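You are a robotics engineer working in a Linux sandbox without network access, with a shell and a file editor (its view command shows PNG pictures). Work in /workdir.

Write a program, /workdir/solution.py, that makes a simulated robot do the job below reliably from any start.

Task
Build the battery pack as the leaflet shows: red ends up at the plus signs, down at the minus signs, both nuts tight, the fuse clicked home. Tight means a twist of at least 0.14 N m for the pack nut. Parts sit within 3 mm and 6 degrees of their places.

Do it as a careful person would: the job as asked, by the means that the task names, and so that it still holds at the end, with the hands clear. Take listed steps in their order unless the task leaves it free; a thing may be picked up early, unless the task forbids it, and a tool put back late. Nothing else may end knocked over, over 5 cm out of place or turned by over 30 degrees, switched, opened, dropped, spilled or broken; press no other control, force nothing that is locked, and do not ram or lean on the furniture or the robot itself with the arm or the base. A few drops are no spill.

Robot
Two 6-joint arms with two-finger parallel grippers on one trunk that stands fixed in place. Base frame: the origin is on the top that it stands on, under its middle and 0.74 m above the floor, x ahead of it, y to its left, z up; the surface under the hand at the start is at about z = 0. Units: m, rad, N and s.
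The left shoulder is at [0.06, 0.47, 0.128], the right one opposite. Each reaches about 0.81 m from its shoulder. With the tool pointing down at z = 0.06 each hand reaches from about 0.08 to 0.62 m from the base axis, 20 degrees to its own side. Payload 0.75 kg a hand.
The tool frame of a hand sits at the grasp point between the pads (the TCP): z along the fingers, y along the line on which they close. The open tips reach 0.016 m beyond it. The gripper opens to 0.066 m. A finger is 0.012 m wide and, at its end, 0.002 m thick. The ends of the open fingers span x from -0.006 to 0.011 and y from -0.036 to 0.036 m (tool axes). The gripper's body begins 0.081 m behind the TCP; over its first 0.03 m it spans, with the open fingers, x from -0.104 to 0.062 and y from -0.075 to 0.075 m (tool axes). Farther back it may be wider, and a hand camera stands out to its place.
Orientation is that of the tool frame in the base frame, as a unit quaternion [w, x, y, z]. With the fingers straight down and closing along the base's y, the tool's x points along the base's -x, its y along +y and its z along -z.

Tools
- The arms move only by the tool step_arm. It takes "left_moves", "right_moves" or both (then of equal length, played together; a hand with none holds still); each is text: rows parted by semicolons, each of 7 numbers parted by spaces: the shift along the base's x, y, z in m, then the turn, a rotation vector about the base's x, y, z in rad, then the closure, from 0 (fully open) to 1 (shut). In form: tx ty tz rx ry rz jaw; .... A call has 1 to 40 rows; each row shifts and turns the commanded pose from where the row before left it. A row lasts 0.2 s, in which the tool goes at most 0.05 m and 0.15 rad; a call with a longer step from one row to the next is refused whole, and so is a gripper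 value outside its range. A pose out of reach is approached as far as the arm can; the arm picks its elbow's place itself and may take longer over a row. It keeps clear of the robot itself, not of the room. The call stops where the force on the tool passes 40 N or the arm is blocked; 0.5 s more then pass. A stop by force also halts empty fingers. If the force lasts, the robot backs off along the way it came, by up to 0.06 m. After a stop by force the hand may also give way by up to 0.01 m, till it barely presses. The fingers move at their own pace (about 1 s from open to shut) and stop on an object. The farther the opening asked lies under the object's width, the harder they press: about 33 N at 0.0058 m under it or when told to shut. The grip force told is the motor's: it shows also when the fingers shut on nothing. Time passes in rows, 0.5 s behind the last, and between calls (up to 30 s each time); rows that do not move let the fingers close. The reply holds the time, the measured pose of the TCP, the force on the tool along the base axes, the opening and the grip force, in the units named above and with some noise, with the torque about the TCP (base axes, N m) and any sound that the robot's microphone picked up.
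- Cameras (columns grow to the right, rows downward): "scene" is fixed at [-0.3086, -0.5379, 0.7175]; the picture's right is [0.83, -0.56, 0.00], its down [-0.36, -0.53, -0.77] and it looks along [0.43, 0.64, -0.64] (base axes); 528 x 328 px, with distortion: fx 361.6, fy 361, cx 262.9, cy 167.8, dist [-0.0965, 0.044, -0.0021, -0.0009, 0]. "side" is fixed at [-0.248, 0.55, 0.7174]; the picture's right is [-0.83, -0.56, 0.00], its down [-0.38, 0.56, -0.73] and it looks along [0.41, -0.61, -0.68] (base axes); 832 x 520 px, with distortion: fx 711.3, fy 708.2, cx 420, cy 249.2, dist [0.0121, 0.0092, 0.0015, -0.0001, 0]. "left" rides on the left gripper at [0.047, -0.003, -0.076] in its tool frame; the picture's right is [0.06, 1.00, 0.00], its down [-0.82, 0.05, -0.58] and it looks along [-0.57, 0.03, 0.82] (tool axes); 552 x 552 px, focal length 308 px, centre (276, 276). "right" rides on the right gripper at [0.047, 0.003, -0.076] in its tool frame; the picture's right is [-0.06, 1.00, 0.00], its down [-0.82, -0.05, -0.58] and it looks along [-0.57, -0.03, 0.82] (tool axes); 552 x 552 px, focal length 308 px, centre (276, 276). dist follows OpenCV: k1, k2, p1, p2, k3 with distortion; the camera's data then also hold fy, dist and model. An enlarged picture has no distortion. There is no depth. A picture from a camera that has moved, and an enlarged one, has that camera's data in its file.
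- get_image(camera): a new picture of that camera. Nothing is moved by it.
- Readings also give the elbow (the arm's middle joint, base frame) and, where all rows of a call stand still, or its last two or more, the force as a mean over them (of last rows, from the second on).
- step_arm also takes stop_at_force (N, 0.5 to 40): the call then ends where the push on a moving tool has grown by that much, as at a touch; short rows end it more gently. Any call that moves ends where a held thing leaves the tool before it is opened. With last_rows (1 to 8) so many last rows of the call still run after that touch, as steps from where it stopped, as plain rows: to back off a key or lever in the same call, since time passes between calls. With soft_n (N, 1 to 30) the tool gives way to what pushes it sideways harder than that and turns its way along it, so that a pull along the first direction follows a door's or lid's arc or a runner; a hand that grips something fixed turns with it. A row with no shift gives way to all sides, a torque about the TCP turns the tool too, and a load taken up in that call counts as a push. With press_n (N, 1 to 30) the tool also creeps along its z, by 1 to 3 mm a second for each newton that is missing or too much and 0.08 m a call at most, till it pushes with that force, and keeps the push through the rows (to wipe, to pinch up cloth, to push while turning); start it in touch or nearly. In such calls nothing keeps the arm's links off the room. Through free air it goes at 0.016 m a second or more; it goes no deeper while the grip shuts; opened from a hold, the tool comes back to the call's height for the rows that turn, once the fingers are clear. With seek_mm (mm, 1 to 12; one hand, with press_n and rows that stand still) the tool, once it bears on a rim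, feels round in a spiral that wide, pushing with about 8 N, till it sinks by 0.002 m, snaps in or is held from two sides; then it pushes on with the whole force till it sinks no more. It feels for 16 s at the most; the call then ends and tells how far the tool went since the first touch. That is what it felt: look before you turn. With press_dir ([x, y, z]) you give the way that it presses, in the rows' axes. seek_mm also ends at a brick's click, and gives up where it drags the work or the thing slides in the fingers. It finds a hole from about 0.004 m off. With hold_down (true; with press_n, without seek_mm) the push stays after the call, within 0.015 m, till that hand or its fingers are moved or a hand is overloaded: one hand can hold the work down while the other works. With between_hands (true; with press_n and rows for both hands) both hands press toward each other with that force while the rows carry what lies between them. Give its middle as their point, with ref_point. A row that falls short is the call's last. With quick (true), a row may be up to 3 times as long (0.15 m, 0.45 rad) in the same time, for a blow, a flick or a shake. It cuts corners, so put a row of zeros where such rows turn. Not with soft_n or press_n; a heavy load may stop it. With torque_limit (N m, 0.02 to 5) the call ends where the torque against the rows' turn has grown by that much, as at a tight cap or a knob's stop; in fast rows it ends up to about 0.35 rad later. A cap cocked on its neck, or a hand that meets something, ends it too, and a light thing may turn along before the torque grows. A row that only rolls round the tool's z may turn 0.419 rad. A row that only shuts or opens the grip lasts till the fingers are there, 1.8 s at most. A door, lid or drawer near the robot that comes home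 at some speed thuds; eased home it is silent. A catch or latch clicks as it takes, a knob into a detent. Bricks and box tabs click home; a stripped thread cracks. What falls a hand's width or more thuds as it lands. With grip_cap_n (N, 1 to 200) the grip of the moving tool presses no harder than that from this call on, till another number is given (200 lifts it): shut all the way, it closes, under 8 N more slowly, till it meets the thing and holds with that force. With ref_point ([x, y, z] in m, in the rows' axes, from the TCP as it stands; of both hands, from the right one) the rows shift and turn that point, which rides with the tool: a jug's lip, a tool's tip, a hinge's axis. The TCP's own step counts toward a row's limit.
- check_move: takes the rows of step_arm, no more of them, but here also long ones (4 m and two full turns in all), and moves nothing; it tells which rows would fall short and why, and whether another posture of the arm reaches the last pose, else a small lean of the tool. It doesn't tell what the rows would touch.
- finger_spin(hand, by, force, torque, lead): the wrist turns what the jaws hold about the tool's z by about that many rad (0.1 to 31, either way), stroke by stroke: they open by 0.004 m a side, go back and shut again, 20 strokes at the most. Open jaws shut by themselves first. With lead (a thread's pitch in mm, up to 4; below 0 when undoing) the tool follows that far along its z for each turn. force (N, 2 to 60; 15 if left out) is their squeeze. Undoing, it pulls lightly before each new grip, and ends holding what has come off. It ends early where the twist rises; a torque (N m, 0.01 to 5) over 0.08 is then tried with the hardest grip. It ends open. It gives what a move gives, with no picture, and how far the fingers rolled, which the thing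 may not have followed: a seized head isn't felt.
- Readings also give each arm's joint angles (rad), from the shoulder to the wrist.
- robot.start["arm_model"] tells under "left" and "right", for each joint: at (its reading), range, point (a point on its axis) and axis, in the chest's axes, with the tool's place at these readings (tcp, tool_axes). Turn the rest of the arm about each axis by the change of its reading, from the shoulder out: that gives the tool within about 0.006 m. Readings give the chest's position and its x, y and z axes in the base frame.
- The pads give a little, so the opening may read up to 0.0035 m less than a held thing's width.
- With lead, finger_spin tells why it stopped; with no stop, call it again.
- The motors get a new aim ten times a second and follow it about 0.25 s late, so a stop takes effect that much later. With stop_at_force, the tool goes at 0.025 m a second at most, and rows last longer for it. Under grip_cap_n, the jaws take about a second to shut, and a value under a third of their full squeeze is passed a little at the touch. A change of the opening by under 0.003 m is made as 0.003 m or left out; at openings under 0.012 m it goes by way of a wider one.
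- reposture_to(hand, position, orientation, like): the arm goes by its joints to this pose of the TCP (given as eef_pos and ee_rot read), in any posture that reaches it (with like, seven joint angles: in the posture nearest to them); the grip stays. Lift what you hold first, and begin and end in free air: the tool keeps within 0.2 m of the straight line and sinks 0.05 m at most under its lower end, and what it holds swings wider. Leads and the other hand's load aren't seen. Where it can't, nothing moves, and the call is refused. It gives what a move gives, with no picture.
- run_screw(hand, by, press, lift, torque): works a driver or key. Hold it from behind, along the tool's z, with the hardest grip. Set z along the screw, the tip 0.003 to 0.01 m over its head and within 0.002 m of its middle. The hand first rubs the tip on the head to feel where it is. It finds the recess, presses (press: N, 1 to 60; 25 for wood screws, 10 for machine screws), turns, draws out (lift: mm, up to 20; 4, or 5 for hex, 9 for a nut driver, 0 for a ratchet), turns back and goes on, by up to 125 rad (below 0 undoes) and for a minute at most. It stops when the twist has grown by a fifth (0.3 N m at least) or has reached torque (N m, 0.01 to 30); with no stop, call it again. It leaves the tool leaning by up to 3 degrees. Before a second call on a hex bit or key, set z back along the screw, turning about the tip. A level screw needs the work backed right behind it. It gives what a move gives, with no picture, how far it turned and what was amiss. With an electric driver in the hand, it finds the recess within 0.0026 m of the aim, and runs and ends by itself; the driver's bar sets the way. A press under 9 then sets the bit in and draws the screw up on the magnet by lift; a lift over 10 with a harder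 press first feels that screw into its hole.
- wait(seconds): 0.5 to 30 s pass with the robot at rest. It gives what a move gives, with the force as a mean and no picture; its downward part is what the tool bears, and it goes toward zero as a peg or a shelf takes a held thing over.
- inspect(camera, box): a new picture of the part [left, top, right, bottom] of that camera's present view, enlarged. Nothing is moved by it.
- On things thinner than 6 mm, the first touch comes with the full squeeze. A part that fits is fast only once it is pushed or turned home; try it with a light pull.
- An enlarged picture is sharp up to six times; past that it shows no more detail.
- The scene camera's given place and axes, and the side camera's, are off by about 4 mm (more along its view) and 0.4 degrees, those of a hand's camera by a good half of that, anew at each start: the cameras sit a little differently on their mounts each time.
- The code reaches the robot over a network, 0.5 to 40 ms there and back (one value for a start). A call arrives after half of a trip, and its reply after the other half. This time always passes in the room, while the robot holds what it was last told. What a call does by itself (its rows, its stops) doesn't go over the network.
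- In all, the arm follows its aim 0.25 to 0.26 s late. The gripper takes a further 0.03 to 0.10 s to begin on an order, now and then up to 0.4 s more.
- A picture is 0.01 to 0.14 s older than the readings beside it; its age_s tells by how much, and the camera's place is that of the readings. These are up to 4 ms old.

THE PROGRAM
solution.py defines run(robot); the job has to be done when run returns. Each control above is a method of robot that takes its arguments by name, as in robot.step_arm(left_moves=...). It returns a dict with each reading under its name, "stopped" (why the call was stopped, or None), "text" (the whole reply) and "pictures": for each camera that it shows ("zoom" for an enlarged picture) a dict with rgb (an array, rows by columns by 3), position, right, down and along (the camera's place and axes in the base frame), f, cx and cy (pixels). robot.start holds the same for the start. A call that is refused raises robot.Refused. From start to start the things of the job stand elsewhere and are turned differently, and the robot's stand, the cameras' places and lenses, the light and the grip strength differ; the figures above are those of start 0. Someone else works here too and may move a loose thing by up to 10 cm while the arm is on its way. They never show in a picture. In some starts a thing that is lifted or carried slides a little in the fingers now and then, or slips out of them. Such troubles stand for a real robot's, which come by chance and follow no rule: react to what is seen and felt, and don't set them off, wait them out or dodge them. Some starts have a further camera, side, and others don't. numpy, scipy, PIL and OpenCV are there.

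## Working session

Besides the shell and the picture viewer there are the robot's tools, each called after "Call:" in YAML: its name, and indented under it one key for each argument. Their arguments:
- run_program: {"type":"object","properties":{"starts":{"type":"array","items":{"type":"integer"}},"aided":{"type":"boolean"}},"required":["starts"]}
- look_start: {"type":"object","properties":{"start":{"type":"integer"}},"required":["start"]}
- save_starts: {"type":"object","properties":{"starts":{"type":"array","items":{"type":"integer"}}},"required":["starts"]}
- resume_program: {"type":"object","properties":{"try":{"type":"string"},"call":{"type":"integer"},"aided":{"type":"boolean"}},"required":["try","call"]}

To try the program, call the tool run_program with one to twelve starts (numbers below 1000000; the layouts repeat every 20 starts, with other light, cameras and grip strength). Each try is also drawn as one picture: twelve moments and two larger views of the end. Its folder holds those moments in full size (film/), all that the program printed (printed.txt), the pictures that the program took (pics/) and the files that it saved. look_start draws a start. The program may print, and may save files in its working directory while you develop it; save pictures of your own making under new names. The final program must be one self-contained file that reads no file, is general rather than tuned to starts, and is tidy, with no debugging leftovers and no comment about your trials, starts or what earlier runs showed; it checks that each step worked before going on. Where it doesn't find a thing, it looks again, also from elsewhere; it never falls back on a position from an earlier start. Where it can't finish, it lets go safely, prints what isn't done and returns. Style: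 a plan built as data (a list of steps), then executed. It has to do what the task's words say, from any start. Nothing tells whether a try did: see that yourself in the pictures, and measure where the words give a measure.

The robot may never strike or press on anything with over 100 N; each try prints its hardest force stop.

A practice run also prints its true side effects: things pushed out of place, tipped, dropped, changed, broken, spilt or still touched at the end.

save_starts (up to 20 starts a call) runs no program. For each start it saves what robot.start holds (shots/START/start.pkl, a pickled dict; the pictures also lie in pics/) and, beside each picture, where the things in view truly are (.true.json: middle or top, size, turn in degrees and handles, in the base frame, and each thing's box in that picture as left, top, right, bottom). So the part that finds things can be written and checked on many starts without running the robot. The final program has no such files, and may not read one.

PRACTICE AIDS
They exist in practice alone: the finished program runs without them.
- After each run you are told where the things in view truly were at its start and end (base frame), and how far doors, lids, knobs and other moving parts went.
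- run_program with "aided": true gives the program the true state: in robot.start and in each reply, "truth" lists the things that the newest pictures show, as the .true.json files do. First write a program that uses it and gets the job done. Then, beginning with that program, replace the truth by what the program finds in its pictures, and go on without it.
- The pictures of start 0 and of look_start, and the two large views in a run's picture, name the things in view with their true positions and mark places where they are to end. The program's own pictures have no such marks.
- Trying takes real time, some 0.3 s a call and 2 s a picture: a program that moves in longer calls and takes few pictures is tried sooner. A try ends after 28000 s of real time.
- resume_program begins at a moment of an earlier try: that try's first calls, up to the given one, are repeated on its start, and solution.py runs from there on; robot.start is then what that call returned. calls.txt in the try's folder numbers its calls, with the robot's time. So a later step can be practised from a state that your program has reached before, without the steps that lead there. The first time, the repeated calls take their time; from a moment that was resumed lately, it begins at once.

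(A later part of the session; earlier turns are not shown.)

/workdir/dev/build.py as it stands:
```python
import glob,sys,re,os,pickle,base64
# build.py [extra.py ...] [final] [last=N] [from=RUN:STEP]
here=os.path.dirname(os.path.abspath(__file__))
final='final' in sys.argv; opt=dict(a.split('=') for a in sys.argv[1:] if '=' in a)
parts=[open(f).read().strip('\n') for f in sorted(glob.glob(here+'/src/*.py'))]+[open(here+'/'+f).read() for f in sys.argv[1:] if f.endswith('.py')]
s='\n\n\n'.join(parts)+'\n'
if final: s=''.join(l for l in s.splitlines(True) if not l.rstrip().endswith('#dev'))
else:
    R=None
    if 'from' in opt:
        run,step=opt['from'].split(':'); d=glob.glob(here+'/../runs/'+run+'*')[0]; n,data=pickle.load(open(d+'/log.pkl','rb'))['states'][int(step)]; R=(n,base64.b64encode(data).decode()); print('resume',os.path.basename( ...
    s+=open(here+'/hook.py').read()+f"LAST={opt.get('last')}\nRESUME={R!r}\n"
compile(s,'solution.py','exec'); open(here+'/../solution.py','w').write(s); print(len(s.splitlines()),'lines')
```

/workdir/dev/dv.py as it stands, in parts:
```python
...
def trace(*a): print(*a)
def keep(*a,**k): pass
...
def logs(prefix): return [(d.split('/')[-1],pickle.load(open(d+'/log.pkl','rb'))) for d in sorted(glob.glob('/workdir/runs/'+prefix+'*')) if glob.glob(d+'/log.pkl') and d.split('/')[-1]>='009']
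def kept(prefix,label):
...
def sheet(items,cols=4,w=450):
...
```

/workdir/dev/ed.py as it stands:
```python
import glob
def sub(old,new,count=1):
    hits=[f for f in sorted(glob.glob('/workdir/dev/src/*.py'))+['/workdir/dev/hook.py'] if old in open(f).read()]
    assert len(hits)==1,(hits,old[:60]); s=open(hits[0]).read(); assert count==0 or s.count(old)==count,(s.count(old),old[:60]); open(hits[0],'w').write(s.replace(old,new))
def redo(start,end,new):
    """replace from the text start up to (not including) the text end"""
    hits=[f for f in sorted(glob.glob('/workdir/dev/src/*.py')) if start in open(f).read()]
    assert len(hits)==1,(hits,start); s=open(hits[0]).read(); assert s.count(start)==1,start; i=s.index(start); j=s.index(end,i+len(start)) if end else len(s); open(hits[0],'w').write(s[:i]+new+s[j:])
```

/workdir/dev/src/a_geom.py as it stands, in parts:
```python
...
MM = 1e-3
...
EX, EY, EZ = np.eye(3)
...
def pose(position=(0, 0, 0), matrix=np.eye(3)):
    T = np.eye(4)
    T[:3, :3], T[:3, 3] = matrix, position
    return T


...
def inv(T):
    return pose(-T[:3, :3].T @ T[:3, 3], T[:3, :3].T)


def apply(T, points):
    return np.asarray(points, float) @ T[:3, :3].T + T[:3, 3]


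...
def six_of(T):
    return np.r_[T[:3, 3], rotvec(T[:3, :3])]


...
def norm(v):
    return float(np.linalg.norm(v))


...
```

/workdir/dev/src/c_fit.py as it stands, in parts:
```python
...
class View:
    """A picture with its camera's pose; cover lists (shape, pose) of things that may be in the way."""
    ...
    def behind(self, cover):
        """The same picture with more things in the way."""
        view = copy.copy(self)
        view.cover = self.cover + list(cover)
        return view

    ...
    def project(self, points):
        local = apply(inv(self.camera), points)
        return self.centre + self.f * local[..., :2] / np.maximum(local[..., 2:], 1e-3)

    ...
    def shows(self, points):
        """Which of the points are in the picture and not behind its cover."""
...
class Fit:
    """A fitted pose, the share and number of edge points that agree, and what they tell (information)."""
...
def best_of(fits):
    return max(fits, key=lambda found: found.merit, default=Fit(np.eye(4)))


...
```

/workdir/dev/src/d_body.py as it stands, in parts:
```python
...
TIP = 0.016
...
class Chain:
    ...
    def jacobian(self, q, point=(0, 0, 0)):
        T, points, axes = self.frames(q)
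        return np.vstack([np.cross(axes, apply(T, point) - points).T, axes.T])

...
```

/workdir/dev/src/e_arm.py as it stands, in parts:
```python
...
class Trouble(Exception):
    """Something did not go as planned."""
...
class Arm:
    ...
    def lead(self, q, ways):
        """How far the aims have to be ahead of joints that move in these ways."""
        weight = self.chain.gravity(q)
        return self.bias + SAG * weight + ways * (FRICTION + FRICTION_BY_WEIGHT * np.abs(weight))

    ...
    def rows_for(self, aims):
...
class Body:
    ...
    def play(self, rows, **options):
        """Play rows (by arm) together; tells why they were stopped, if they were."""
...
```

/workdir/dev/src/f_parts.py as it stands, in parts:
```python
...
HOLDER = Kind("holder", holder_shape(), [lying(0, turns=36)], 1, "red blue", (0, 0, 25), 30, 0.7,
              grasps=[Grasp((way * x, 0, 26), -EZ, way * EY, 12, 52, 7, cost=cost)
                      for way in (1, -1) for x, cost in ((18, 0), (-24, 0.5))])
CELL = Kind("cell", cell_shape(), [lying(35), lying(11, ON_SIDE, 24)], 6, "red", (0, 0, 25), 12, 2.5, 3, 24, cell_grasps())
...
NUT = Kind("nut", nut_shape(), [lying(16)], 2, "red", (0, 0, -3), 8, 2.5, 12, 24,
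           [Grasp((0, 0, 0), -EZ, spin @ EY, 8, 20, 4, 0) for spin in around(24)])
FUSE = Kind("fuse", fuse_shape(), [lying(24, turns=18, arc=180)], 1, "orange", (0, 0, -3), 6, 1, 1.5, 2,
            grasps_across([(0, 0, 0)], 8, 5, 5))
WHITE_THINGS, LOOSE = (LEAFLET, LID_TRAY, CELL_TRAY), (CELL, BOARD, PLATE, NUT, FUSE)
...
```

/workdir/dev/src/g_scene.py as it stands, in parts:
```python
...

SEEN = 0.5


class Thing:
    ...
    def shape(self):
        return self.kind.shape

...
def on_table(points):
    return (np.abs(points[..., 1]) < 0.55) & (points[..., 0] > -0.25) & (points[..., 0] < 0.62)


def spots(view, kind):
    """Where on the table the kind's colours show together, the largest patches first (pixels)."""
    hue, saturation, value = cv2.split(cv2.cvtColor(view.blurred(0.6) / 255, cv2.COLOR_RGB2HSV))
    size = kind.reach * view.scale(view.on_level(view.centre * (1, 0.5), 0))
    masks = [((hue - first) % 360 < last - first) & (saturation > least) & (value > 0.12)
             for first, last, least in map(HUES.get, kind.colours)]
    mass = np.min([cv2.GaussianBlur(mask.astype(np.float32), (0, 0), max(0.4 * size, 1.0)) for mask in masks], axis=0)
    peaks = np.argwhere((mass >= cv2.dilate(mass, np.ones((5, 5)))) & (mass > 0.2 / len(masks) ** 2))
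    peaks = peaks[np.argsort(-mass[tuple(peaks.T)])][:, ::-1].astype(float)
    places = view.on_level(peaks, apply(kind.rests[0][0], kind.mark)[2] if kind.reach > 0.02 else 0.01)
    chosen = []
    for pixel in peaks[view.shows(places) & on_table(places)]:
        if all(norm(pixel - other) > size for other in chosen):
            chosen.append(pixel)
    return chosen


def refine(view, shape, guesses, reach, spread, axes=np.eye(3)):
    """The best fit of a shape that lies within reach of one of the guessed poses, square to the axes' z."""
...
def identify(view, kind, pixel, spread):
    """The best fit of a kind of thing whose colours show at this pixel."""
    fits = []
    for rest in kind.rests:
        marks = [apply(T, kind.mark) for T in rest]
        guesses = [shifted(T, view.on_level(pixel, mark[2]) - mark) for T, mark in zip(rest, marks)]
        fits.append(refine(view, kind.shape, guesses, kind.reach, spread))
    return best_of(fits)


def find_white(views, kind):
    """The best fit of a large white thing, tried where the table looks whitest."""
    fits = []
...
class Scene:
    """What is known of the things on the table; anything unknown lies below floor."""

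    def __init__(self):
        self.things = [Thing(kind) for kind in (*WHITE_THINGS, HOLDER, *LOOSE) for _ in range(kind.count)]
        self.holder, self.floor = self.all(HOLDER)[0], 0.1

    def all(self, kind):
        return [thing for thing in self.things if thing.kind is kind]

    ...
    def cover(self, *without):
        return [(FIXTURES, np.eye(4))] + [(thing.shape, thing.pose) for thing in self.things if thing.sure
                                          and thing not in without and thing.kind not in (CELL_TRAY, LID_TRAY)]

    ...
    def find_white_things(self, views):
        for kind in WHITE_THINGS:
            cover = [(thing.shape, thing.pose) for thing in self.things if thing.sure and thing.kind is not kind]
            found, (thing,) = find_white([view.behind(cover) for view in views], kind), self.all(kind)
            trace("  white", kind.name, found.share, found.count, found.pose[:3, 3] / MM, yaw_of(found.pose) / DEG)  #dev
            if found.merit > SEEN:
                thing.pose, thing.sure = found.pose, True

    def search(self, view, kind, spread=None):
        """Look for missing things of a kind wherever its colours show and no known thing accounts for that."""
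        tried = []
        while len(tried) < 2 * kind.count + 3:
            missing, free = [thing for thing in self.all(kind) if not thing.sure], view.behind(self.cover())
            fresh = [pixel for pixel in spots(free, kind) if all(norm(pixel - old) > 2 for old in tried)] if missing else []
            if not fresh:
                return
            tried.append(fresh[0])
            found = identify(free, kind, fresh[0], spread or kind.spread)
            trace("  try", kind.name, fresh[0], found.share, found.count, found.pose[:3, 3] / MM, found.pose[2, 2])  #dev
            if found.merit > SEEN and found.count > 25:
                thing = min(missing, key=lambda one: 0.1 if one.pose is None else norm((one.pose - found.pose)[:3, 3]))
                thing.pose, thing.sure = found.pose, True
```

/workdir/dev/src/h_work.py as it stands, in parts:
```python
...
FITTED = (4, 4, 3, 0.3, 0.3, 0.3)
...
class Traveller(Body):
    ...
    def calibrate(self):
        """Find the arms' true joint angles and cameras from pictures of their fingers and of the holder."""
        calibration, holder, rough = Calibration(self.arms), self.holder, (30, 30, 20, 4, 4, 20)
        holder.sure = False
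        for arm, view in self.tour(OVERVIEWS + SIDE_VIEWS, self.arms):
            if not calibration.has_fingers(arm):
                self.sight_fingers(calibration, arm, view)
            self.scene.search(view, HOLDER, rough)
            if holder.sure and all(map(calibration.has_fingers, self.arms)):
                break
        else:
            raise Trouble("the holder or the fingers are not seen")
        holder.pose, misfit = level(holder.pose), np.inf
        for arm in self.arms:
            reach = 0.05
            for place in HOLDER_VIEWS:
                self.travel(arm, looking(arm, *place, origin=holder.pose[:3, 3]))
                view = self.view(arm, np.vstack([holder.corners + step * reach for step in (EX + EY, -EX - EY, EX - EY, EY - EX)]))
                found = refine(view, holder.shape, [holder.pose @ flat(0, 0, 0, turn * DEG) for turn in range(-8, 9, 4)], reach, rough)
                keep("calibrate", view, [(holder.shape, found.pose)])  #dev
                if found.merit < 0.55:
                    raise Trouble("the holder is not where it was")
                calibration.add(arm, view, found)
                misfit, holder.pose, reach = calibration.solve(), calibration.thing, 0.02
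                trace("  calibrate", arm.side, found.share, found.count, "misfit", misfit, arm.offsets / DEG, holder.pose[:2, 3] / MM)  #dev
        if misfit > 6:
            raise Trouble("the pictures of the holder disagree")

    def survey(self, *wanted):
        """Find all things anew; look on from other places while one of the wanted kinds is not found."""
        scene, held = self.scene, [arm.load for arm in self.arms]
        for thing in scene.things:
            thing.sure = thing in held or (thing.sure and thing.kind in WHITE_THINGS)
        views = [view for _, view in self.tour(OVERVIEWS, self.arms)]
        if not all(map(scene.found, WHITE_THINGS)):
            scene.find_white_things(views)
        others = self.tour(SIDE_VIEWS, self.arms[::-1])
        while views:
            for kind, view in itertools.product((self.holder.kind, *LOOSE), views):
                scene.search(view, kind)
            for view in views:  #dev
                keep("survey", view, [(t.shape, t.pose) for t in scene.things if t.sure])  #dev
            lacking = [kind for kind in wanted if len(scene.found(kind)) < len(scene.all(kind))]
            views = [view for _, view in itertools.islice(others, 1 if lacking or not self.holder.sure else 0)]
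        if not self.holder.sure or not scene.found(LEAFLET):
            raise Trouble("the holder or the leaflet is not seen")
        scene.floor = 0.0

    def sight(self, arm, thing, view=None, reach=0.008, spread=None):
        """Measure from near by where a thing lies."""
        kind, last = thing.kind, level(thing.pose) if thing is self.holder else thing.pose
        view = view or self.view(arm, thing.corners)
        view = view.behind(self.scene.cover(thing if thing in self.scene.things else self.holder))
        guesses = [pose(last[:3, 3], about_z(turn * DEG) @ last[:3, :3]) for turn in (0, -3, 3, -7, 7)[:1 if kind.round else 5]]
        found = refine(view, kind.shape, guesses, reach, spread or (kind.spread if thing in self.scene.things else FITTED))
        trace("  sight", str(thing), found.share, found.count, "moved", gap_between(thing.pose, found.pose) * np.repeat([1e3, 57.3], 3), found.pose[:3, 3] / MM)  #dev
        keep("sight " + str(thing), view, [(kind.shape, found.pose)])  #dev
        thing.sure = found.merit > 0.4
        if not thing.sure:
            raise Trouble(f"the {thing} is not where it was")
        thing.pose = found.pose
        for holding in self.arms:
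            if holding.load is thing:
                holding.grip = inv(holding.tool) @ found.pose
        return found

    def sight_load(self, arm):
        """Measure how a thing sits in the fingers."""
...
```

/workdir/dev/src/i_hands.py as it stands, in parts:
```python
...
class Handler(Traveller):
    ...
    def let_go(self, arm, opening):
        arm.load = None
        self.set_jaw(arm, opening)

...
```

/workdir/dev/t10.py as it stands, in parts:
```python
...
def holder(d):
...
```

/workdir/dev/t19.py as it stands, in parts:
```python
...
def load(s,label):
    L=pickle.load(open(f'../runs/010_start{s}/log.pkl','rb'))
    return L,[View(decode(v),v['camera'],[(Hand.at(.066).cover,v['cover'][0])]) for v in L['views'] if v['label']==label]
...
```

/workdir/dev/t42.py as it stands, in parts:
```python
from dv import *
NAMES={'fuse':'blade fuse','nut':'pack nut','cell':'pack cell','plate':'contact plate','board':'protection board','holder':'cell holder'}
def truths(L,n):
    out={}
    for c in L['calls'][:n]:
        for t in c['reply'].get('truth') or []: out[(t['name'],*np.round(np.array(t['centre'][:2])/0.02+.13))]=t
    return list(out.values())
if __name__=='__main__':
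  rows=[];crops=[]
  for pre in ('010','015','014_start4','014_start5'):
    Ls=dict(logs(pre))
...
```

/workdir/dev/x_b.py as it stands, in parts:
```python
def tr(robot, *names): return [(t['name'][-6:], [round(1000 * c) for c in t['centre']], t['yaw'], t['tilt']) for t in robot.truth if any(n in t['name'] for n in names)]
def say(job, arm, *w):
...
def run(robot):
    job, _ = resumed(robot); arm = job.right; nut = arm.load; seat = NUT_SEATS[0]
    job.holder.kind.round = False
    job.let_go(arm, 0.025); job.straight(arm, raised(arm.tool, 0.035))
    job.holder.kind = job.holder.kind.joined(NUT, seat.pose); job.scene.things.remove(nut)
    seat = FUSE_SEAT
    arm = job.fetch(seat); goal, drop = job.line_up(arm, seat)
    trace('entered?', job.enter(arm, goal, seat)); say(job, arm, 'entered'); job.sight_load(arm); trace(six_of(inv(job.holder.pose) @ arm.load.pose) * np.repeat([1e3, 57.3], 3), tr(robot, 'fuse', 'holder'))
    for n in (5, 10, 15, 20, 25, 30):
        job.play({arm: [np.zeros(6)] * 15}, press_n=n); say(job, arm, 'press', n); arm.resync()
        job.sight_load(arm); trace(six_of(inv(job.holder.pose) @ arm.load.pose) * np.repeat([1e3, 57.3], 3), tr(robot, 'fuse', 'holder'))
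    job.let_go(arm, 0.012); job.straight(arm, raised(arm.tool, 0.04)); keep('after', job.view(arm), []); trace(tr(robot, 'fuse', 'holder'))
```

```bash
cd /workdir/dev; cat > p3.py <<'E'
from ed import *
sub('SEEN = 0.5\n','SEEN, PLAINLY_SEEN = 0.5, 0.8\n')
sub('''        fits.append(refine(view, kind.shape, guesses, kind.reach, spread))
    return best_of(fits)
''','''        fits.append(refine(view, kind.shape, guesses, kind.reach, spread))
    found = best_of(fits)
    if 0.3 < found.merit < PLAINLY_SEEN:
        found = best_of([found, refine(view, kind.shape, [found.pose], kind.reach, spread)])
    return found if found.count > 25 else Fit(found.pose)
''')
redo('''    def search(self, view, kind, spread=None):''',None,'''    def likeliest(self, views, kind, spread, tried):
        """The best fit of a kind wherever its colours show and no known thing accounts for that."""
        fits = []
        for view in views:
            free = view.behind(self.cover())
            for pixel in spots(free, kind)[:kind.count + 3]:
                if (view, *pixel) not in tried:
                    tried[view, *pixel] = identify(free, kind, pixel, spread)
                    found = tried[view, *pixel]  #dev
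                    trace("  try", kind.name, pixel, found.merit, found.count, found.pose[:3, 3] / MM, found.pose[2, 2])  #dev
                found = tried[view, *pixel]
                doubts = sum(of is kind and norm(found.pose[:2, 3] - place) < 0.012 for of, place in self.misses)
                fits.append((found.merit - 0.15 * doubts, found.pose))
                if fits[-1][0] > PLAINLY_SEEN:
                    return fits[-1]
        return max(fits, key=lambda pair: pair[0], default=(0, None))

    def search(self, views, kind, spread=None):
        """Look for the missing things of a kind."""
        tried = {}
        while missing := [thing for thing in self.all(kind) if not thing.sure]:
            merit, T = self.likeliest(views, kind, spread or kind.spread, tried)
            if merit < SEEN:
                return
            thing = min(missing, key=lambda one: 0.1 if one.pose is None else norm((one.pose - T)[:3, 3]))
            thing.pose, thing.sure = T, True
            thing.merit = merit  #dev
''')
sub('''        self.holder, self.floor = self.all(HOLDER)[0], 0.1
''','''        self.holder, self.floor, self.misses = self.all(HOLDER)[0], 0.1, []
''')
sub('''    """What is known of the things on the table; anything unknown lies below floor."""''','''    """What is known of the things on the table.

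    Anything unknown lies below floor; misses lists (kind, place) wherever a near look did not find a thing.
    """''')
sub('''self.scene.search(view, HOLDER, rough)''','''self.scene.search([view], HOLDER, rough)''')
sub('''            for kind, view in itertools.product((self.holder.kind, *LOOSE), views):
                scene.search(view, kind)
''','''            for kind in (self.holder.kind, *LOOSE):
                scene.search(views, kind)
''')
sub('''        if not thing.sure:
            raise Trouble(f"the {thing} is not where it was")''','''        if not thing.sure:
            self.scene.misses.append((kind, last[:2, 3]))
            raise Trouble(f"the {thing} is not where it was")''')
E
python p3.py; sed -i 's/tried\[view, \*pixel\]/tried[(view, *pixel)]/g' src/g_scene.py; cat > t43.py <<'E'
from dv import *
import dv,time,multiprocessing as mp
from t42 import NAMES,truths
def one(name):
    L=dict(logs(name))[name]; V=[v for v in kept(name,'survey') if v.name==name][:4]; T=truths(L,30); log=[]
    dv.trace=lambda *a: log.append(a); t0=time.process_time()
    S=Scene(); S.find_white_things(V)
    for k in (HOLDER,*LOOSE): S.search(V,k)
    out=[]
    for k in (HOLDER,*LOOSE):
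        ts=[t for t in T if t['name']==NAMES[k.name]]; s=k.name+':'
        for th in S.all(k):
            if not th.sure: s+=' MISS'; continue
            d=min([norm(apply(th.pose,th.shape.middle)[:2]-t['centre'][:2]) for t in ts] or [9]); 
            if k is not CELL or d>0.01 or th.merit<0.7: s+=f' {th.merit:.2f}'+(f'(OFF {d*1e3:.0f})' if d>0.01 else '')
        false=[a[3] for a in log if a[0]=='  try' and a[1]==k.name and min([norm(a[5][:2]*MM-t['centre'][:2]) for t in ts] or [9])>0.012]
        if false and max(false)>0.4: s+=f' [false {max(false):.2f}]'
        out.append(s)
    return f"{name} {time.process_time()-t0:.0f}s "+' '.join(out)+' white '+''.join('y' if S.found(k) else 'N' for k in WHITE_THINGS)
if __name__=='__main__':
    names=[d.split('/')[-1] for p in sys.argv[1:] for d in sorted(glob.glob('/workdir/runs/'+p+'*'))]
    for r in mp.Pool(2).imap(one,names): print(r)
E
OMP_NUM_THREADS=1 python t43.py 010 015 014_start4 014_start5
```

```text
010_start0 22s holder: 0.93 cell: 0.68 0.66 0.54 board: 0.93 plate: 0.92 nut: 0.90 0.90 fuse: 0.89 white yyy
010_start10 23s holder: 0.89 cell: board: 0.82 plate: 0.82 nut: 0.90 0.84 fuse: 0.89 [false 0.59] white yyy
010_start11 21s holder: 0.95 cell: 0.69 0.68 board: 0.96 plate: 0.96 nut: 0.90 MISS fuse: 0.88 white yyy
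010_start14 27s holder: 0.86 cell: 0.68 0.66 0.65 0.61 0.57 board: 0.89 plate: 0.83 nut: 0.83 0.81 [false 0.78] fuse: 0.82(OFF 314) [false 0.82] white yyy
010_start15 22s holder: 0.89 cell: 0.66 0.63 0.61 0.59 board: 0.96 plate: 0.98 nut: 0.89 0.82 fuse: 0.82 white yyy
010_start18 33s holder: 0.92 cell: [false 0.41] board: 0.79 plate: 0.97 nut: 0.84 0.77(OFF 402) [false 0.77] fuse: 0.82 white yyy
010_start3 21s holder: 0.83 cell: 0.70 0.67 0.66 0.66 board: 0.91 plate: 0.97 nut: 0.84 0.80 fuse: 0.89 white yyy
010_start7 27s holder: 0.93 cell: 0.73(OFF 12) [false 0.73] board: 0.82 plate: 0.90 nut: 0.90 0.84 fuse: 0.87 white yyy
015_start0 31s holder: 0.91 cell: 0.68 0.65 0.60 board: 0.94 plate: 0.94 nut: 0.84 0.90 fuse: 0.88 white yyy
015_start1 26s holder: 0.91 cell: 0.70 0.68 0.64 0.60 [false 0.50] board: 0.94 plate: 0.91 nut: 0.80 0.82 fuse: 0.84 white yyy
015_start2 22s holder: 0.91 cell: 0.69 0.68 0.67 0.64 0.63 0.63 board: 0.94 plate: 0.84 nut: 0.80 0.83 fuse: 0.87 [false 0.59] white yyy
015_start6 24s holder: 0.94 cell: 0.67 0.67 board: 0.92 plate: 0.92 nut: 0.90 0.90 fuse: 0.85 white yyy
014_start4 28s holder: 0.91 cell: 0.68 0.67 0.67 0.67 [false 0.45] board: 0.90 plate: 0.90 nut: 0.80 0.80 [false 0.78] fuse: 0.81 white yyy
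014_start5 21s holder: 0.90 cell: 0.82(OFF 11) 0.80(OFF 10) 0.73(OFF 11) 0.64 [false 0.50] board: 0.80 plate: 0.93 nut: 0.87 0.90 fuse: 0.89 white yyy
```

```bash
cd /workdir/dev; cat > t44.py <<'E'
from dv import *
import dv
from t42 import NAMES,truths
out=[]
for name in ('010_start14','010_start18','014_start4'):
    L=dict(logs(name))[name]; V=[v for v in kept(name,'survey') if v.name==name][:4]; T=truths(L,30); log=[]
    old=dv.identify
    def ident(view,kind,pixel,spread):
        F=old(view,kind,pixel,spread)
        if kind in (NUT,FUSE) and F.merit>0.6 and min([norm(F.pose[:2,3]-t['centre'][:2]) for t in T if t['name']==NAMES[kind.name]] or [9])>0.012:
            c=view.project(F.pose[:3,3]); s=60; x0,y0=np.clip(c-s,0,view.size-2*s).astype(int)
            w=View(dict(rgb=view.rgb[y0:y0+2*s,x0:x0+2*s],f=view.f,cx=view.centre[0]+.5-x0,cy=view.centre[1]+.5-y0),view.camera); w.name=f'{name[4:]} {kind.name} {F.merit:.2f}'; out.append((w,[(kind.shape,F.pose)]))
        return F
    dv.identify=ident
    S=Scene(); S.find_white_things(V)
    for k in (HOLDER,*LOOSE): S.search(V,k)
    dv.identify=old
sheet(out[:10],5,300)
E
python t44.py
```

```text
  white leaflet 0.678082191780822 99 [392.65 188.05   1.37] 1.315864985681265
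  white lid tray 1.0 80 [ 238.38 -138.26   -0.37] -0.23519630068422495
  white cell tray 0.9272727272727272 102 [239.06 255.26   0.6 ] -0.28313927678473355
  try holder [182. 245.] 0.4139085801918533 230 [224.38  85.34   0.3 ] 0.999999602597652
  try holder [505. 217.] 0.8598000465008138 344 [226.22  85.32   0.16] 0.9999997425797698
  try cell [284. 295.] 0.5691977195736594 83 [307.58 238.82  34.3 ] 0.9995381020147603
  try cell [286. 253.] 0.6761475640664601 98 [241.09 235.98  34.5 ] 0.9999107077565355
  try cell [252. 294.] 0.5617376775271512 82 [308.76 193.49  34.68] 0.9996656412302847
  try cell [346. 185.] 0.6588072122052705 95 [149.81 298.3   35.44] 0.999897889079369
  try cell [266. 201.] 0.7186208765156133 103 [173.59 207.96  34.3 ] 0.9999189816188578
  try cell [ 22. 174.] 0.0 0 [147.81 -39.74  35.54] 0.9980051745425287
  try cell [347. 177.] 0.21799516908212563 38 [ 159.02 -111.31   11.14] -0.00716433371950022
  try cell [386. 174.] 0.3197859744990893 53 [152.32 -65.6   12.61] -0.007374601149997484
  try cell [426.  54.] 0.6513342178976853 94 [218.22 351.06  34.82] 0.99987043305737
  try cell [289. 146.] 0.5735098235098235 83 [305.69 238.6   35.69] 0.9999959659966399
  try cell [247. 144.] 0.613983412138594 89 [306.91 193.44  36.25] 0.9999889117558054
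  try cell [305.  70.] 0.5336305853334598 75 [240.04 239.17  36.29] 0.99399609221635
  try board [ 62. 175.] 0.6063157894736841 192 [160.97 -61.12   9.06] 0.9510749358673307
  try board [421. 171.] 0.8870493578833358 273 [160.2  -57.41  12.59] 0.9512969106445995
  try plate [321. 257.] 0.8311475409836065 312 [ 287.62 -126.82   13.55] 0.9998822346005092
  try nut [ 22. 174.] 0.7700320512820513 31 [166.76 -83.13  16.02] 0.9990983486696678
  try nut [262. 217.] 0.7777777777777778 28 [197.44 205.8   16.21] 0.9768661241442678
  try nut [347. 177.] 0.8265856950067476 70 [ 166.55 -133.35   15.2 ] 0.9728833238102746
  try nut [385. 174.] 0.8100539811066126 49 [167.84 -81.9   15.67] 0.9997220559820216
  try fuse [201. 222.] 0.8181818181818182 36 [218.39 119.67  24.02] 0.9999937874566394
  white leaflet 0.9042553191489362 85 [397.85  46.53  -1.64] -1.9100751316566085
  white lid tray 1.0 84 [ 245.19 -139.72    0.1 ] 0.1256831173083631
  white cell tray 0.9090909090909091 100 [247.   254.44  -0.14] 0.3027847374958279
  try holder [117. 199.] 0.3928671328671329 212 [230.15  45.5    0.04] 0.9999999893271306
  try holder [484. 213.] 0.48116121512347926 257 [226.96  45.72  -0.01] 0.9999992628903303
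  try holder [340. 327.] 0.19883040935672514 68 [ 399.65 -138.03   -0.  ] 0.999999906222176
  try holder [392. 326.] 0.2287648054145516 52 [424.59 -29.94  -0.  ] 0.9999999586506505
  try holder [89. 31.] 0.9243409791167408 360 [230.06  47.35   0.13] 0.9999998792929673
  try cell [  5. 164.] 0.40588803088803094 29 [157.79 -95.46  11.01] -0.007010505199406399
  try cell [311. 271.] 0.7410631842764805 106 [274.27 286.32  34.52] 0.999951631804394
  try cell [220. 301.] 0.7934505685701858 113 [335.19 166.35  34.06] 0.9998418874932121
  try cell [249. 273.] 0.815910744603444 116 [281.76 204.35  34.98] 0.9971111818136053
  try cell [232. 244.] 0.8758259284575073 124 [242.63 181.99  34.46] 0.9999783103815674
  try cell [213. 211.] 0.7335817419655333 105 [201.89 160.3   35.  ] 0.9999136305227142
  try cell [262. 209.] 0.7635113424587109 109 [195.   215.89  34.38] 0.9999952707707703
  try cell [388. 180.] 0.19970658353200074 33 [ 171.18 -103.77   34.69] 0.99661431477575
  try cell [225. 170.] 0.6737558181167204 97 [335.91 168.57  35.14] 0.9999801098976671
  try cell [343. 113.] 0.6562685680332739 94 [273.17 287.92  35.51] 0.9999955208554452
  try cell [279.   8.] 0.0 0 [170.15 230.43  11.  ] -0.005550563395235069
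  try cell [216.   8.] 0.47703818369453044 43 [202.45 162.36  35.1 ] 0.9991666584652906
  try board [377. 188.] 0.7870098039215686 247 [ 187.84 -109.96   12.12] 0.9988092876911864
  try board [179. 389.] 0.14728254201938412 49 [ 574.91 -440.57   13.52] 0.9907699742602407
  try board [193. 389.] 0.16221578721578722 55 [ 581.08 -412.37   12.88] 0.9991250144246658
  try board [159. 337.] 0.12084967320261439 43 [ 571.41 -429.1    13.42] 0.9938890377102437
  try board [353. 131.] 0.0 0 [ 305.26 -131.74   13.67] 0.9996139367535167
  try board [373. 153.] 0.0 0 [ 305.   -118.52   12.33] 0.9849637937504746
  try plate [360. 268.] 0.768348328457618 289 [ 307.46 -137.88   10.3 ] 0.9996092964072242
  try plate [315. 271.] 0.768348328457618 289 [ 307.42 -137.89   10.36] 0.9996138242738227
  try plate [391. 137.] 0.9731476584993243 364 [ 305.61 -138.89   11.93] 0.9996641386428159
  try nut [  6. 164.] 0.84 42 [177.32 -85.66  16.29] 0.9995858227090023
  try nut [358. 111.] 0.7714285714285715 27 [279.2  301.07  16.1 ] 0.9960407366425751
  try nut [269. 119.] 0.0 0 [290.93 206.01  16.02] 0.9980743156737075
  try fuse [305. 187.] 0.822079536039768 63 [ 174.62 -188.69   23.81] 0.9998573620391015
  white leaflet 0.9384615384615385 61 [389.15 197.81  -1.02] -2.945777868342054
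  white lid tray 0.9841269841269841 124 [ 230.73 -150.77    0.64] -4.202041164910165
  white cell tray 0.9166666666666666 99 [245.56 253.52  -0.3 ] -5.090585506019269
  try holder [155. 125.] 0.907841115530024 430 [255.1   55.47   0.21] 0.9999985979332067
  try cell [428. 170.] 0.6737558181167204 97 [287.96 346.03  34.96] 0.9994182658699996
  try cell [368. 192.] 0.6961849067112225 100 [316.23 288.37  34.87] 0.9998055965866256
  try cell [319. 176.] 0.6662810873337188 96 [303.14 232.01  35.23] 0.9999467177213938
  try cell [253. 106.] 0.4568956743002544 67 [245.86 158.57  36.15] 0.997138753529515
  try cell [303.  37.] 0.5372023809523809 76 [179.19 193.28  36.23] 0.9996939971005139
  try cell [313. 104.] 0.5476002456786874 79 [238.33 216.33  35.59] 0.9999921333625371
  try cell [ 79. 150.] 0.32899064002023776 51 [121.04 -53.59  11.2 ] 0.029294610888185097
  try cell [339. 315.] 0.7635113424587109 109 [319.81 288.55  32.97] 0.999883956324989
  try cell [301. 306.] 0.6812313803376364 98 [305.24 231.85  34.43] 0.99986463229032
  try cell [248. 266.] 0.6737558181167204 97 [243.46 157.27  35.63] 0.99985215485168
  try cell [294. 265.] 0.8009367681498829 114 [240.28 216.31  34.49] 0.9999838042577002
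  try cell [279. 221.] 0.6737558181167204 97 [181.34 193.42  34.69] 0.9999085226112852
  try cell [401. 153.] 0.2799305957200694 44 [121.1  -66.08  10.79] -0.013280325430654412
  try cell [313. 179.] 0.17942583732057416 30 [ 132.94 -143.94   34.53] 0.9999102381712643
  try cell [378. 343.] 0.4521193092621664 48 [412.8  -15.15  10.75] -0.022732978604534475
  try board [13. 68.] 0.3094736842105263 42 [217.25 -87.55  13.48] 0.9991948036547083
  try board [ 3. 66.] 0.25351851851851853 37 [219.48 -91.15  12.5 ] 0.9673092901786351
  try board [380.  72.] 0.9026997245179064 256 [215.74 -89.36  12.68] 0.9886577250578669
  try plate [337. 154.] 0.9019450033534542 328 [ 291.66 -153.48   11.78] 0.9999553832543884
  try nut [319. 103.] 0.0 0 [244.   224.25  16.01] 0.9983784899025171
  try nut [297.  15.] 0.7837837837837838 29 [176.12 197.45  16.43] 0.9733709073405129
  try nut [ 79. 150.] 0.8005540166204986 68 [121.17 -38.27  15.53] 0.9971671973084705
  try nut [313. 179.] 0.8005540166204986 68 [ 143.03 -141.01   15.52] 0.9706342329311239
  try fuse [270. 193.] 0.807563025210084 62 [ 155.83 -194.89   23.81] 0.9998716648717373
```

View /workdir/dev/t.png

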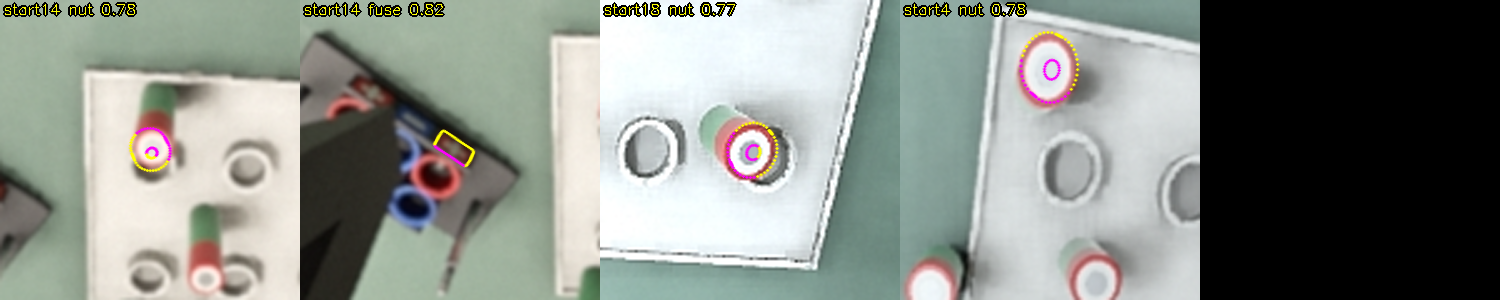

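```bash
cd /workdir/dev; cat > p4.py <<'E'
from ed import *
sub('''    chosen = []
    for pixel in peaks[view.shows(places) & on_table(places)]:''','''    margin = 0.005 * np.array([EX, -EX, EY, -EY, 0 * EX]) * (kind.reach < 0.02)
    chosen = []
    for pixel in peaks[np.all([view.shows(places + step) for step in margin], axis=0) & on_table(places)]:''')
sub('''        found = refine(view, kind.shape, guesses, reach, spread or (kind.spread if thing in self.scene.things else FITTED))
''','''        spread = spread or (kind.spread if thing in self.scene.things else FITTED)
        found = refine(view, kind.shape, guesses, reach, spread)
        if found.merit < 0.65:
            found = best_of([found, refine(view, kind.shape, [*guesses, found.pose], max(2 * reach, kind.reach), spread)])
''')
E
python p4.py; sed -i 's/    print(r)/    print(r)/' t43.py; OMP_NUM_THREADS=1 python t43.py 010 015 014_start4 014_start5 | sed 's/holder: 0.[89]. //; s/cell:\( 0.[67].\)*/cell:/; s/white yyy//'
```

```text
010_start0 16s cell: 0.54 board: 0.93 plate: 0.92 nut: 0.90 0.90 fuse: 0.89 
010_start10 19s cell: board: 0.82 plate: 0.82 nut: 0.90 0.84 fuse: 0.89 
010_start11 15s cell: board: 0.96 plate: 0.96 nut: 0.90 MISS fuse: 0.88 
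010_start14 18s cell: 0.57 board: 0.89 plate: 0.83 nut: 0.83 0.81 fuse: 0.89 
010_start15 15s cell: 0.59 board: 0.96 plate: 0.98 nut: 0.89 0.82 fuse: 0.82 
010_start18 21s cell: board: 0.79 plate: 0.97 nut: 0.75 MISS fuse: 0.82 
010_start3 14s cell: board: 0.91 plate: 0.97 nut: 0.84 MISS fuse: 0.89 
010_start7 18s cell:(OFF 12) [false 0.73] board: 0.82 plate: 0.90 nut: 0.90 0.84 fuse: 0.87 
015_start0 23s cell: board: 0.94 plate: 0.94 nut: 0.84 0.90 fuse: 0.88 
015_start1 21s cell: [false 0.50] board: 0.94 plate: 0.91 nut: 0.80 0.82 fuse: 0.84 
015_start2 21s cell: board: 0.94 plate: 0.84 nut: 0.80 0.83 fuse: 0.87 
015_start6 22s cell: board: 0.92 plate: 0.92 nut: 0.90 0.90 fuse: 0.82 
014_start4 23s cell: [false 0.45] board: 0.90 plate: 0.90 nut: 0.80 0.80 fuse: 0.81 
014_start5 22s cell: 0.82(OFF 11) 0.80(OFF 10) 0.73(OFF 11) 0.64 [false 0.50] board: 0.80 plate: 0.93 nut: 0.87 0.90 fuse: 0.89 
```

```bash
cd /workdir/dev; sed -i 's/    seat = FUSE_SEAT$/    seat = FUSE_SEAT; job.scene.misses = []; job.scene.all(FUSE)[0].sure = False; job.scene.all(FUSE)[0].pose = None/' x_b.py; python build.py x_b.py from=015_start2:12
```

```text
resume 015_start2 call 286
1942 lines
```

Call:
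resume_program:
  try: "015_start2"
  call: 286
  aided: true

```text
start 2: the program ran to its end; ended at 600 s after 46 calls; force stops 0; side effects: pack board is still touched; picture: runs/023_start2/film.png
truly, at the start (base frame, m): cell holder middle [0.198, -0.002, 0.047], turned 127.0 degrees; pack cell middle [0.103, 0.239, 0.037], turned 16.0 degrees; pack cell middle [0.176, 0.278, 0.037], turned 32.0 degrees; pack cell middle [0.133, 0.278, 0.037], turned -139.0 degrees; pack cell middle [0.201, 0.11, 0.033], turned -128.0 degrees; pack cell middle [0.102, 0.179, 0.037], turned -79.0 degrees; pack cell middle [0.224, 0.145, 0.037], turned 25.0 degrees; contact plate middle [0.25, -0.19, 0.009], turned -90.0 degrees; protection board middle [0.205, -0.284, 0.013], turned 110.0 degrees; blade fuse middle [0.118, -0.24, 0.014], turned -90.0 degrees; pack nut middle [0.16, -0.14, 0.011], turned 171.0 degrees; pack nut middle [0.118, -0.185, 0.011], turned -90.0 degrees; battery pack leaflet middle [0.427, 0.024, 0.133], turned -93.0 degrees; lid tray middle [0.19, -0.19, 0.008], turned -90.0 degrees; cell tray middle [0.17, 0.205, 0.009], turned -90.0 degrees
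truly, at the end (base frame, m): cell holder middle [0.201, 0.015, 0.048], turned 142.0 degrees; pack cell middle [0.208, 0.025, 0.042], turned -80.0 degrees; pack cell middle [0.227, 0.01, 0.042], turned 7.0 degrees; pack cell middle [0.19, 0.04, 0.042], turned 128.0 degrees; pack cell middle [0.194, 0.006, 0.042], turned -120.0 degrees; pack cell middle [0.175, 0.021, 0.042], turned 71.0 degrees; pack cell middle [0.212, -0.009, 0.042], turned -29.0 degrees; contact plate middle [0.201, 0.015, 0.074], turned -38.0 degrees; protection board middle [0.2, 0.013, 0.088], turned 142.0 degrees; blade fuse middle [0.204, 0.018, 0.099], turned -38.0 degrees; pack nut middle [0.16, -0.14, 0.011], turned 171.0 degrees; pack nut middle [0.241, -0.018, 0.094], turned 148.0 degrees; cell tray middle [0.17, 0.205, 0.009], turned -90.0 degrees; battery pack leaflet middle [0.427, 0.024, 0.133], turned -93.0 degrees; lid tray middle [0.19, -0.19, 0.008], turned -90.0 degrees
```

```bash
cd /workdir/dev; grep -v "steer\| try" ../runs/023_start2/trace.txt | cut -c1-250
```

```text
[297   534] pick fuse right [ 115.15 -241.27   23.9 ] yaw -92.375
[299   549]   sight fuse 0.956 65 moved [-0.84 -0.63 -0.72 -0.08 -0.68  0.96] [ 114.31 -241.9    23.18]
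[304   556]   closed on fuse right 0.004 [-0.13 -0.27 -0.13  0.05 -0.02 -0.21]
[308   563]   in hand fuse 1.0 32 off [-0.12 -0.09 -0.56  0.04  1.08 -0.24] 0.004
[309   563]   sight holder 0.722 291 moved [-2.51 -0.26  0.11  0.29 -0.01  0.17] [200.36   8.77   0.56]
[314   571]   over [-0.26 -0.12  0.1  -0.05 -0.04  0.07]
[316   574]   entered [-1.13 -1.63 -5.22 -0.55  0.2   0.08]
[316   574] entered? False
[316   574] entered F [1.3, 3.2, 9.7] w 0.004 32.7 tip [  3.83 -10.79  98.86] lean [-0.57  1.4 ] lag [ 0.01 -0.23  0.68  0.1  -0.66 -0.04]
[317   574]   in hand fuse 1.0 32 off [ 0.22  0.01 -0.76  0.05  0.7  -0.12] 0.004
[317   574] [ -0.01 -10.   107.93  -0.5    0.51   0.06] [('holder', [200, 13, 47], 142.0, 0), ('e fuse', [207, 20, 100], -38.0, 2)]
[318   578] press 5 F [0.6, 0.9, 7.2] w 0.004 33.0 tip [  3.77 -10.54  98.65] lean [-0.58  1.35] lag [ 0.01 -0.22  0.63  0.1  -0.67 -0.04]
[319   578]   in hand fuse 1.0 32 off [-0.06  0.02  0.03  0.04  0.36 -0.08] 0.004
[319   578] [ -0.09  -9.78 107.7   -0.5    0.89   0.14] [('holder', [200, 12, 47], 142.0, 0), ('e fuse', [207, 20, 99], -38.0, 2)]
[320   581] press 10 F [0.9, 1.8, 12.6] w 0.004 32.5 tip [  3.96 -11.27  97.65] lean [-0.49  1.62] lag [ 0.01 -1.63 -0.63  0.02  0.52  0.01]
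[321   581]   in hand fuse 1.0 32 off [-0.02  0.01 -0.02 -0.03  0.21 -0.04] 0.004
[321   581] [  0.06 -10.42 106.84  -0.74   1.     0.17] [('holder', [201, 13, 47], 142.0, 0), ('e fuse', [207, 20, 98], -38.0, 2)]
[322   585] press 15 F [1.5, 3.6, 19.4] w 0.004 32.7 tip [  4.29 -11.86  96.71] lean [-0.39  1.95] lag [-0.01 -1.57 -0.73  0.01  0.6   0.  ]
[323   585]   in hand fuse 1.0 32 off [-0.03  0.01  0.02 -0.06  0.15 -0.01] 0.004
[323   585] [  0.45 -11.03 105.75  -1.01   1.02   0.18] [('holder', [201, 13, 47], 142.0, 0), ('e fuse', [207, 21, 97], -38.0, 2)]
[324   589]    >> step_arm None ['heard: snap']
[324   589] press 20 F [0.9, 0.2, 24.1] w 0.004 33.0 tip [  5.06 -12.92  93.59] lean [-0.16  2.85] lag [-0.02 -1.28 -1.64 -0.04  1.82  0.01]
[325   589]   in hand fuse 1.0 24 off [ 0.08 -0.02 -0.11 -0.45 -0.47  0.26] 0.004
[325   589] [  1.15 -11.91 102.68  -1.39   0.16  -0.06] [('holder', [201, 14, 47], 142.0, 0), ('e fuse', [207, 22, 94], -38.0, 3)]
[326   592] press 25 F [-0.4, -0.3, 27.3] w 0.004 33.5 tip [  5.39 -13.52  93.44] lean [-0.08  3.22] lag [ 0.   -1.5  -0.68 -0.02  0.53  0.01]
[327   592]   in hand fuse 1.0 24 off [ 0.08 -0.03 -0.07 -0.57 -0.45  0.1 ] 0.004
[327   592] [  1.49 -12.66 102.49  -1.2   -0.47  -0.12] [('holder', [201, 14, 47], 142.0, 0), ('e fuse', [207, 23, 94], -38.0, 2)]
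[328   596] press 30 F [0.0, -3.8, 32.9] w 0.004 33.5 tip [  6.75 -14.83  92.56] lean [0.2  3.89] lag [-0.12 -1.49 -0.85  0.09  1.03 -0.  ]
[329   596]   in hand fuse 1.0 24 off [ 0.3  -0.03 -0.7  -0.42 -0.37  0.2 ] 0.004
[329   596] [  2.16 -13.73 102.29  -1.42  -1.05  -0.23] [('holder', [201, 16, 47], 142.0, 0), ('e fuse', [208, 24, 94], -38.0, 1)]
[330   598]    >> step_arm None ["right hand out of reach, approached as far as the arm can: row 1 (row 1: the arm can't take that pose from this posture; short by 0.0 m and 0.07 rad)"]
[332   600] [('holder', [201, 15, 48], 142.0, 1), ('e fuse', [204, 18, 99], -38.0, 21)]
[332   600] real 189.061 cpu 16.251
```

```bash
cd /workdir/dev; python - <<'E'
from dv import *
L=logs('023')[0][1]
for c in L['calls'][-7:]:
    r=c['reply']; print(c['name'],{k:(v[:150] if isinstance(v,str) else v) for k,v in c['args'].items()}); print('    ',r.get('right_eef_pos'),r.get('right_joint angles'),r.get('right_force'),r.get('right_gripper_width'))
E
python v.py 023 "308,317,325,329,332" 5 350
```

```text
step_arm {'right_moves': '0.0000 0.0000 0.0000 0.0000 0.0000 0.0000 1.0000;0.0000 0.0000 0.0000 0.0000 0.0000 0.0000 1.0000;0.0000 0.0000 0.0000 0.0000 0.0000 0.0000 1.0000;0.0', 'press_n': 25}
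     [0.1988, 0.0295, 0.1135] [1.283, 0.532, 0.0, 1.187, 0.047, 1.332, -1.23] [-0.4, -0.3, 27.3] 0.0037
inspect {'camera': 'right', 'box': [147, 83, 412, 348]}
     None None None None
step_arm {'right_moves': '0.0000 0.0000 0.0000 0.0000 0.0000 0.0000 1.0000;0.0000 0.0000 0.0000 0.0000 0.0000 0.0000 1.0000;0.0000 0.0000 0.0000 0.0000 0.0000 0.0000 1.0000;0.0', 'press_n': 30}
     [0.1985, 0.0312, 0.1127] [1.285, 0.529, 0.0, 1.196, 0.045, 1.314, -1.23] [0.0, -3.8, 32.9] 0.0037
inspect {'camera': 'right', 'box': [147, 83, 412, 348]}
     None None None None
step_arm {'right_moves': '0.0000 0.0000 0.0000 0.0000 0.0000 0.0000 0.8182'}
     [0.1987, 0.031, 0.1134] [1.285, 0.527, 0.0, 1.196, 0.044, 1.314, -1.23] [0.3, 0.5, -0.1] 0.0118
step_arm {'right_moves': '0.0000 0.0002 0.0195 0.0233 -0.0063 -0.0022 0.8182;-0.0003 -0.0008 0.0124 -0.0000 0.0001 0.0011 0.8182;-0.0003 -0.0008 0.0125 -0.0001 0.0000 0.0011 0.'}
     [0.1965, 0.0248, 0.1122] [1.285, 0.504, 0.0, 1.239, 0.044, 1.295, -1.23] [0.7, 0.2, -4.6] 0.012
get_image {'camera': 'right'}
     None None None None
```

View /workdir/dev/t.png

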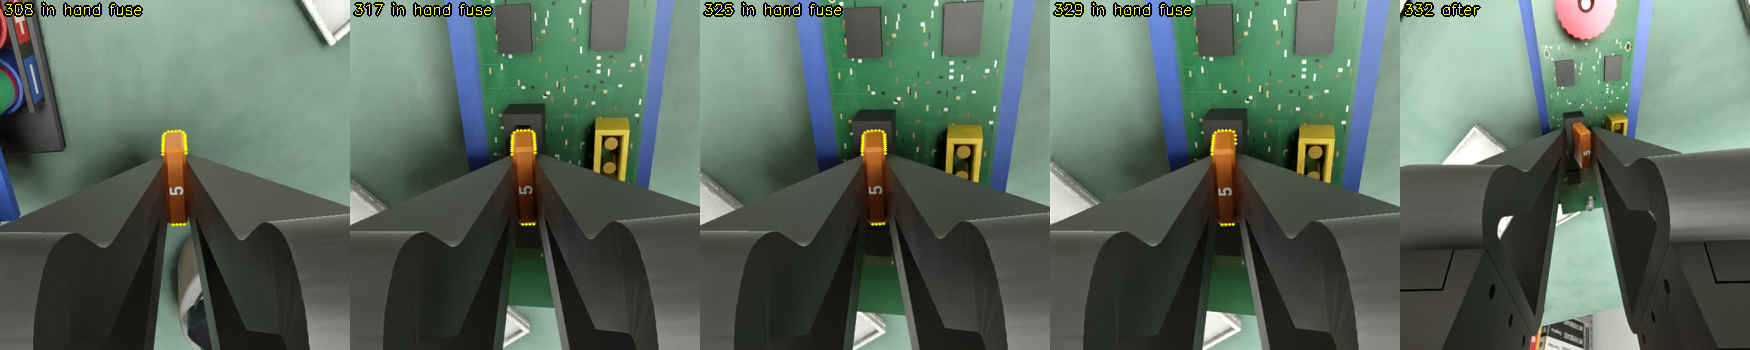

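```bash
cd /workdir/dev; python - <<'E'
from dv import *
L=logs('023')[0][1]
for c in L['calls'][-3:-1]:
    r=c['reply']; print(c['args']); print(r['text'])
E
tail -5 ../runs/023_start2/calls.txt | cut -c1-200
```

```text
{'right_moves': '0.0000 0.0000 0.0000 0.0000 0.0000 0.0000 0.8182'}
time: 598.3
left_eef_pos: [0.1478, 0.2702, 0.241]
left_ee_rot: [-0.016, 0.298, 0.954, 0.007]
left_force: [0.4, -0.8, 0.7]
left_mean force: [0.62, -1.49, 0.58]
left_torque: [0.06, 0.01, 0.0]
left_gripper_width: 0.066
left_grasp_force: 0.2
left_joint angles: [1.143, -0.443, 0.0, 1.962, 0.016, 1.656, 0.538]
left_elbow: [0.029, 0.538, 0.425]
right_eef_pos: [0.1987, 0.031, 0.1134]
right_ee_rot: [-0.052, 0.948, -0.312, -0.023]
right_force: [0.3, 0.5, -0.1]
right_mean force: [0.25, 0.33, 0.76]
right_torque: [-0.1, 0.05, 0.01]
right_gripper_width: 0.0118
right_grasp_force: 0.1
right_joint angles: [1.285, 0.527, 0.0, 1.196, 0.044, 1.314, -1.23]
right_elbow: [0.1171, -0.2762, 0.357]
right hand out of reach, approached as far as the arm can: row 1 (row 1: the arm can't take that pose from this posture; short by 0.0 m and 0.07 rad)
right joints allow a turn about the tool's z of: [4.189, -1.745]
chest position: [-0.0, 0.0, 0.1282]
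chest axes: [[1.0, 0.0, 0.0], [0.0, 1.0, 0.0], [0.0, 0.0, 1.0]]
{'right_moves': '0.0000 0.0002 0.0195 0.0233 -0.0063 -0.0022 0.8182;-0.0003 -0.0008 0.0124 -0.0000 0.0001 0.0011 0.8182;-0.0003 -0.0008 0.0125 -0.0001 0.0000 0.0011 0.8182;-0.0001 -0.0004 0.0062 0.0000 0.0000 0.0006 0.8182;-0.0000 -0.0002 0.0025 0.0000 0.0000 0.0003 0.8182;0.0000 0.0000 0.0000 0.0000 0.0000 0.0000 0.8182'}
time: 600.0
left_eef_pos: [0.1477, 0.2702, 0.241]
left_ee_rot: [-0.016, 0.298, 0.954, 0.007]
left_force: [0.4, -1.7, 0.7]
left_torque: [0.04, -0.01, -0.01]
left_gripper_width: 0.066
left_grasp_force: 0.1
left_joint angles: [1.143, -0.443, 0.0, 1.962, 0.016, 1.656, 0.538]
left_elbow: [0.029, 0.538, 0.425]
right_eef_pos: [0.1965, 0.0248, 0.1122]
right_ee_rot: [-0.051, 0.948, -0.312, -0.023]
right_force: [0.7, 0.2, -4.6]
right_torque: [0.19, -0.02, -0.02]
right_gripper_width: 0.012
right_grasp_force: 0.4
right_joint angles: [1.285, 0.504, 0.0, 1.239, 0.044, 1.295, -1.23]
right_elbow: [0.1149, -0.2811, 0.362]
right joints allow a turn about the tool's z of: [4.189, -1.745]
chest position: [-0.0, 0.0, 0.1282]
chest axes: [[1.0, 0.0, 0.0], [0.0, 1.0, 0.0], [0.0, 0.0, 1.0]]
328 595.9 s step_arm
329 595.9 s inspect
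330 598.3 s step_arm
331 600.0 s step_arm
332 600.0 s get_image
```

```bash
cd /workdir/dev; python - <<'E'
s=open('x_b.py').read()
i=s.index('    for n in (5, 10')
s=s[:i]+'''    K = np.array([43, 265, 106, 10.4, 37, 10.4]); base = arm.read + arm.lead(arm.joints, np.zeros(6)); J = arm.chain.jacobian(arm.joints, (0, 0, TIP))[:3]
    for n in (5, 10, 14, 18, 22, 26, 30, 34, 20, 5, 0):
        aim = base + J.T @ (-n * EZ) / K
        stopped = job.play({arm: arm.rows_for(np.linspace(arm.aimed, aim, 4)[1:]) + [np.zeros(6)] * 3}); say(job, arm, 'own', n, stopped)
    job.sight_load(arm); trace(six_of(inv(job.holder.pose) @ arm.load.pose) * np.repeat([1e3, 57.3], 3), tr(robot, 'fuse', 'holder'))
    job.play({arm: [np.zeros(6)] * 15}, press_n=20); say(job, arm, 'press')
    job.play({arm: [np.zeros(6)] * 3}); say(job, arm, 'still')
    job.let_go(arm, 0.02)
    for k in range(8): job.play({arm: [np.r_[0, 0, 0.008, 0, 0, 0], np.zeros(6)]}); say(job, arm, 'up')
    keep('after', job.view(arm), []); trace(tr(robot, 'fuse', 'holder'))
'''
open('x_b.py','w').write(s)
E
python build.py x_b.py from=015_start2:12
```

```text
resume 015_start2 call 286
1948 lines
```

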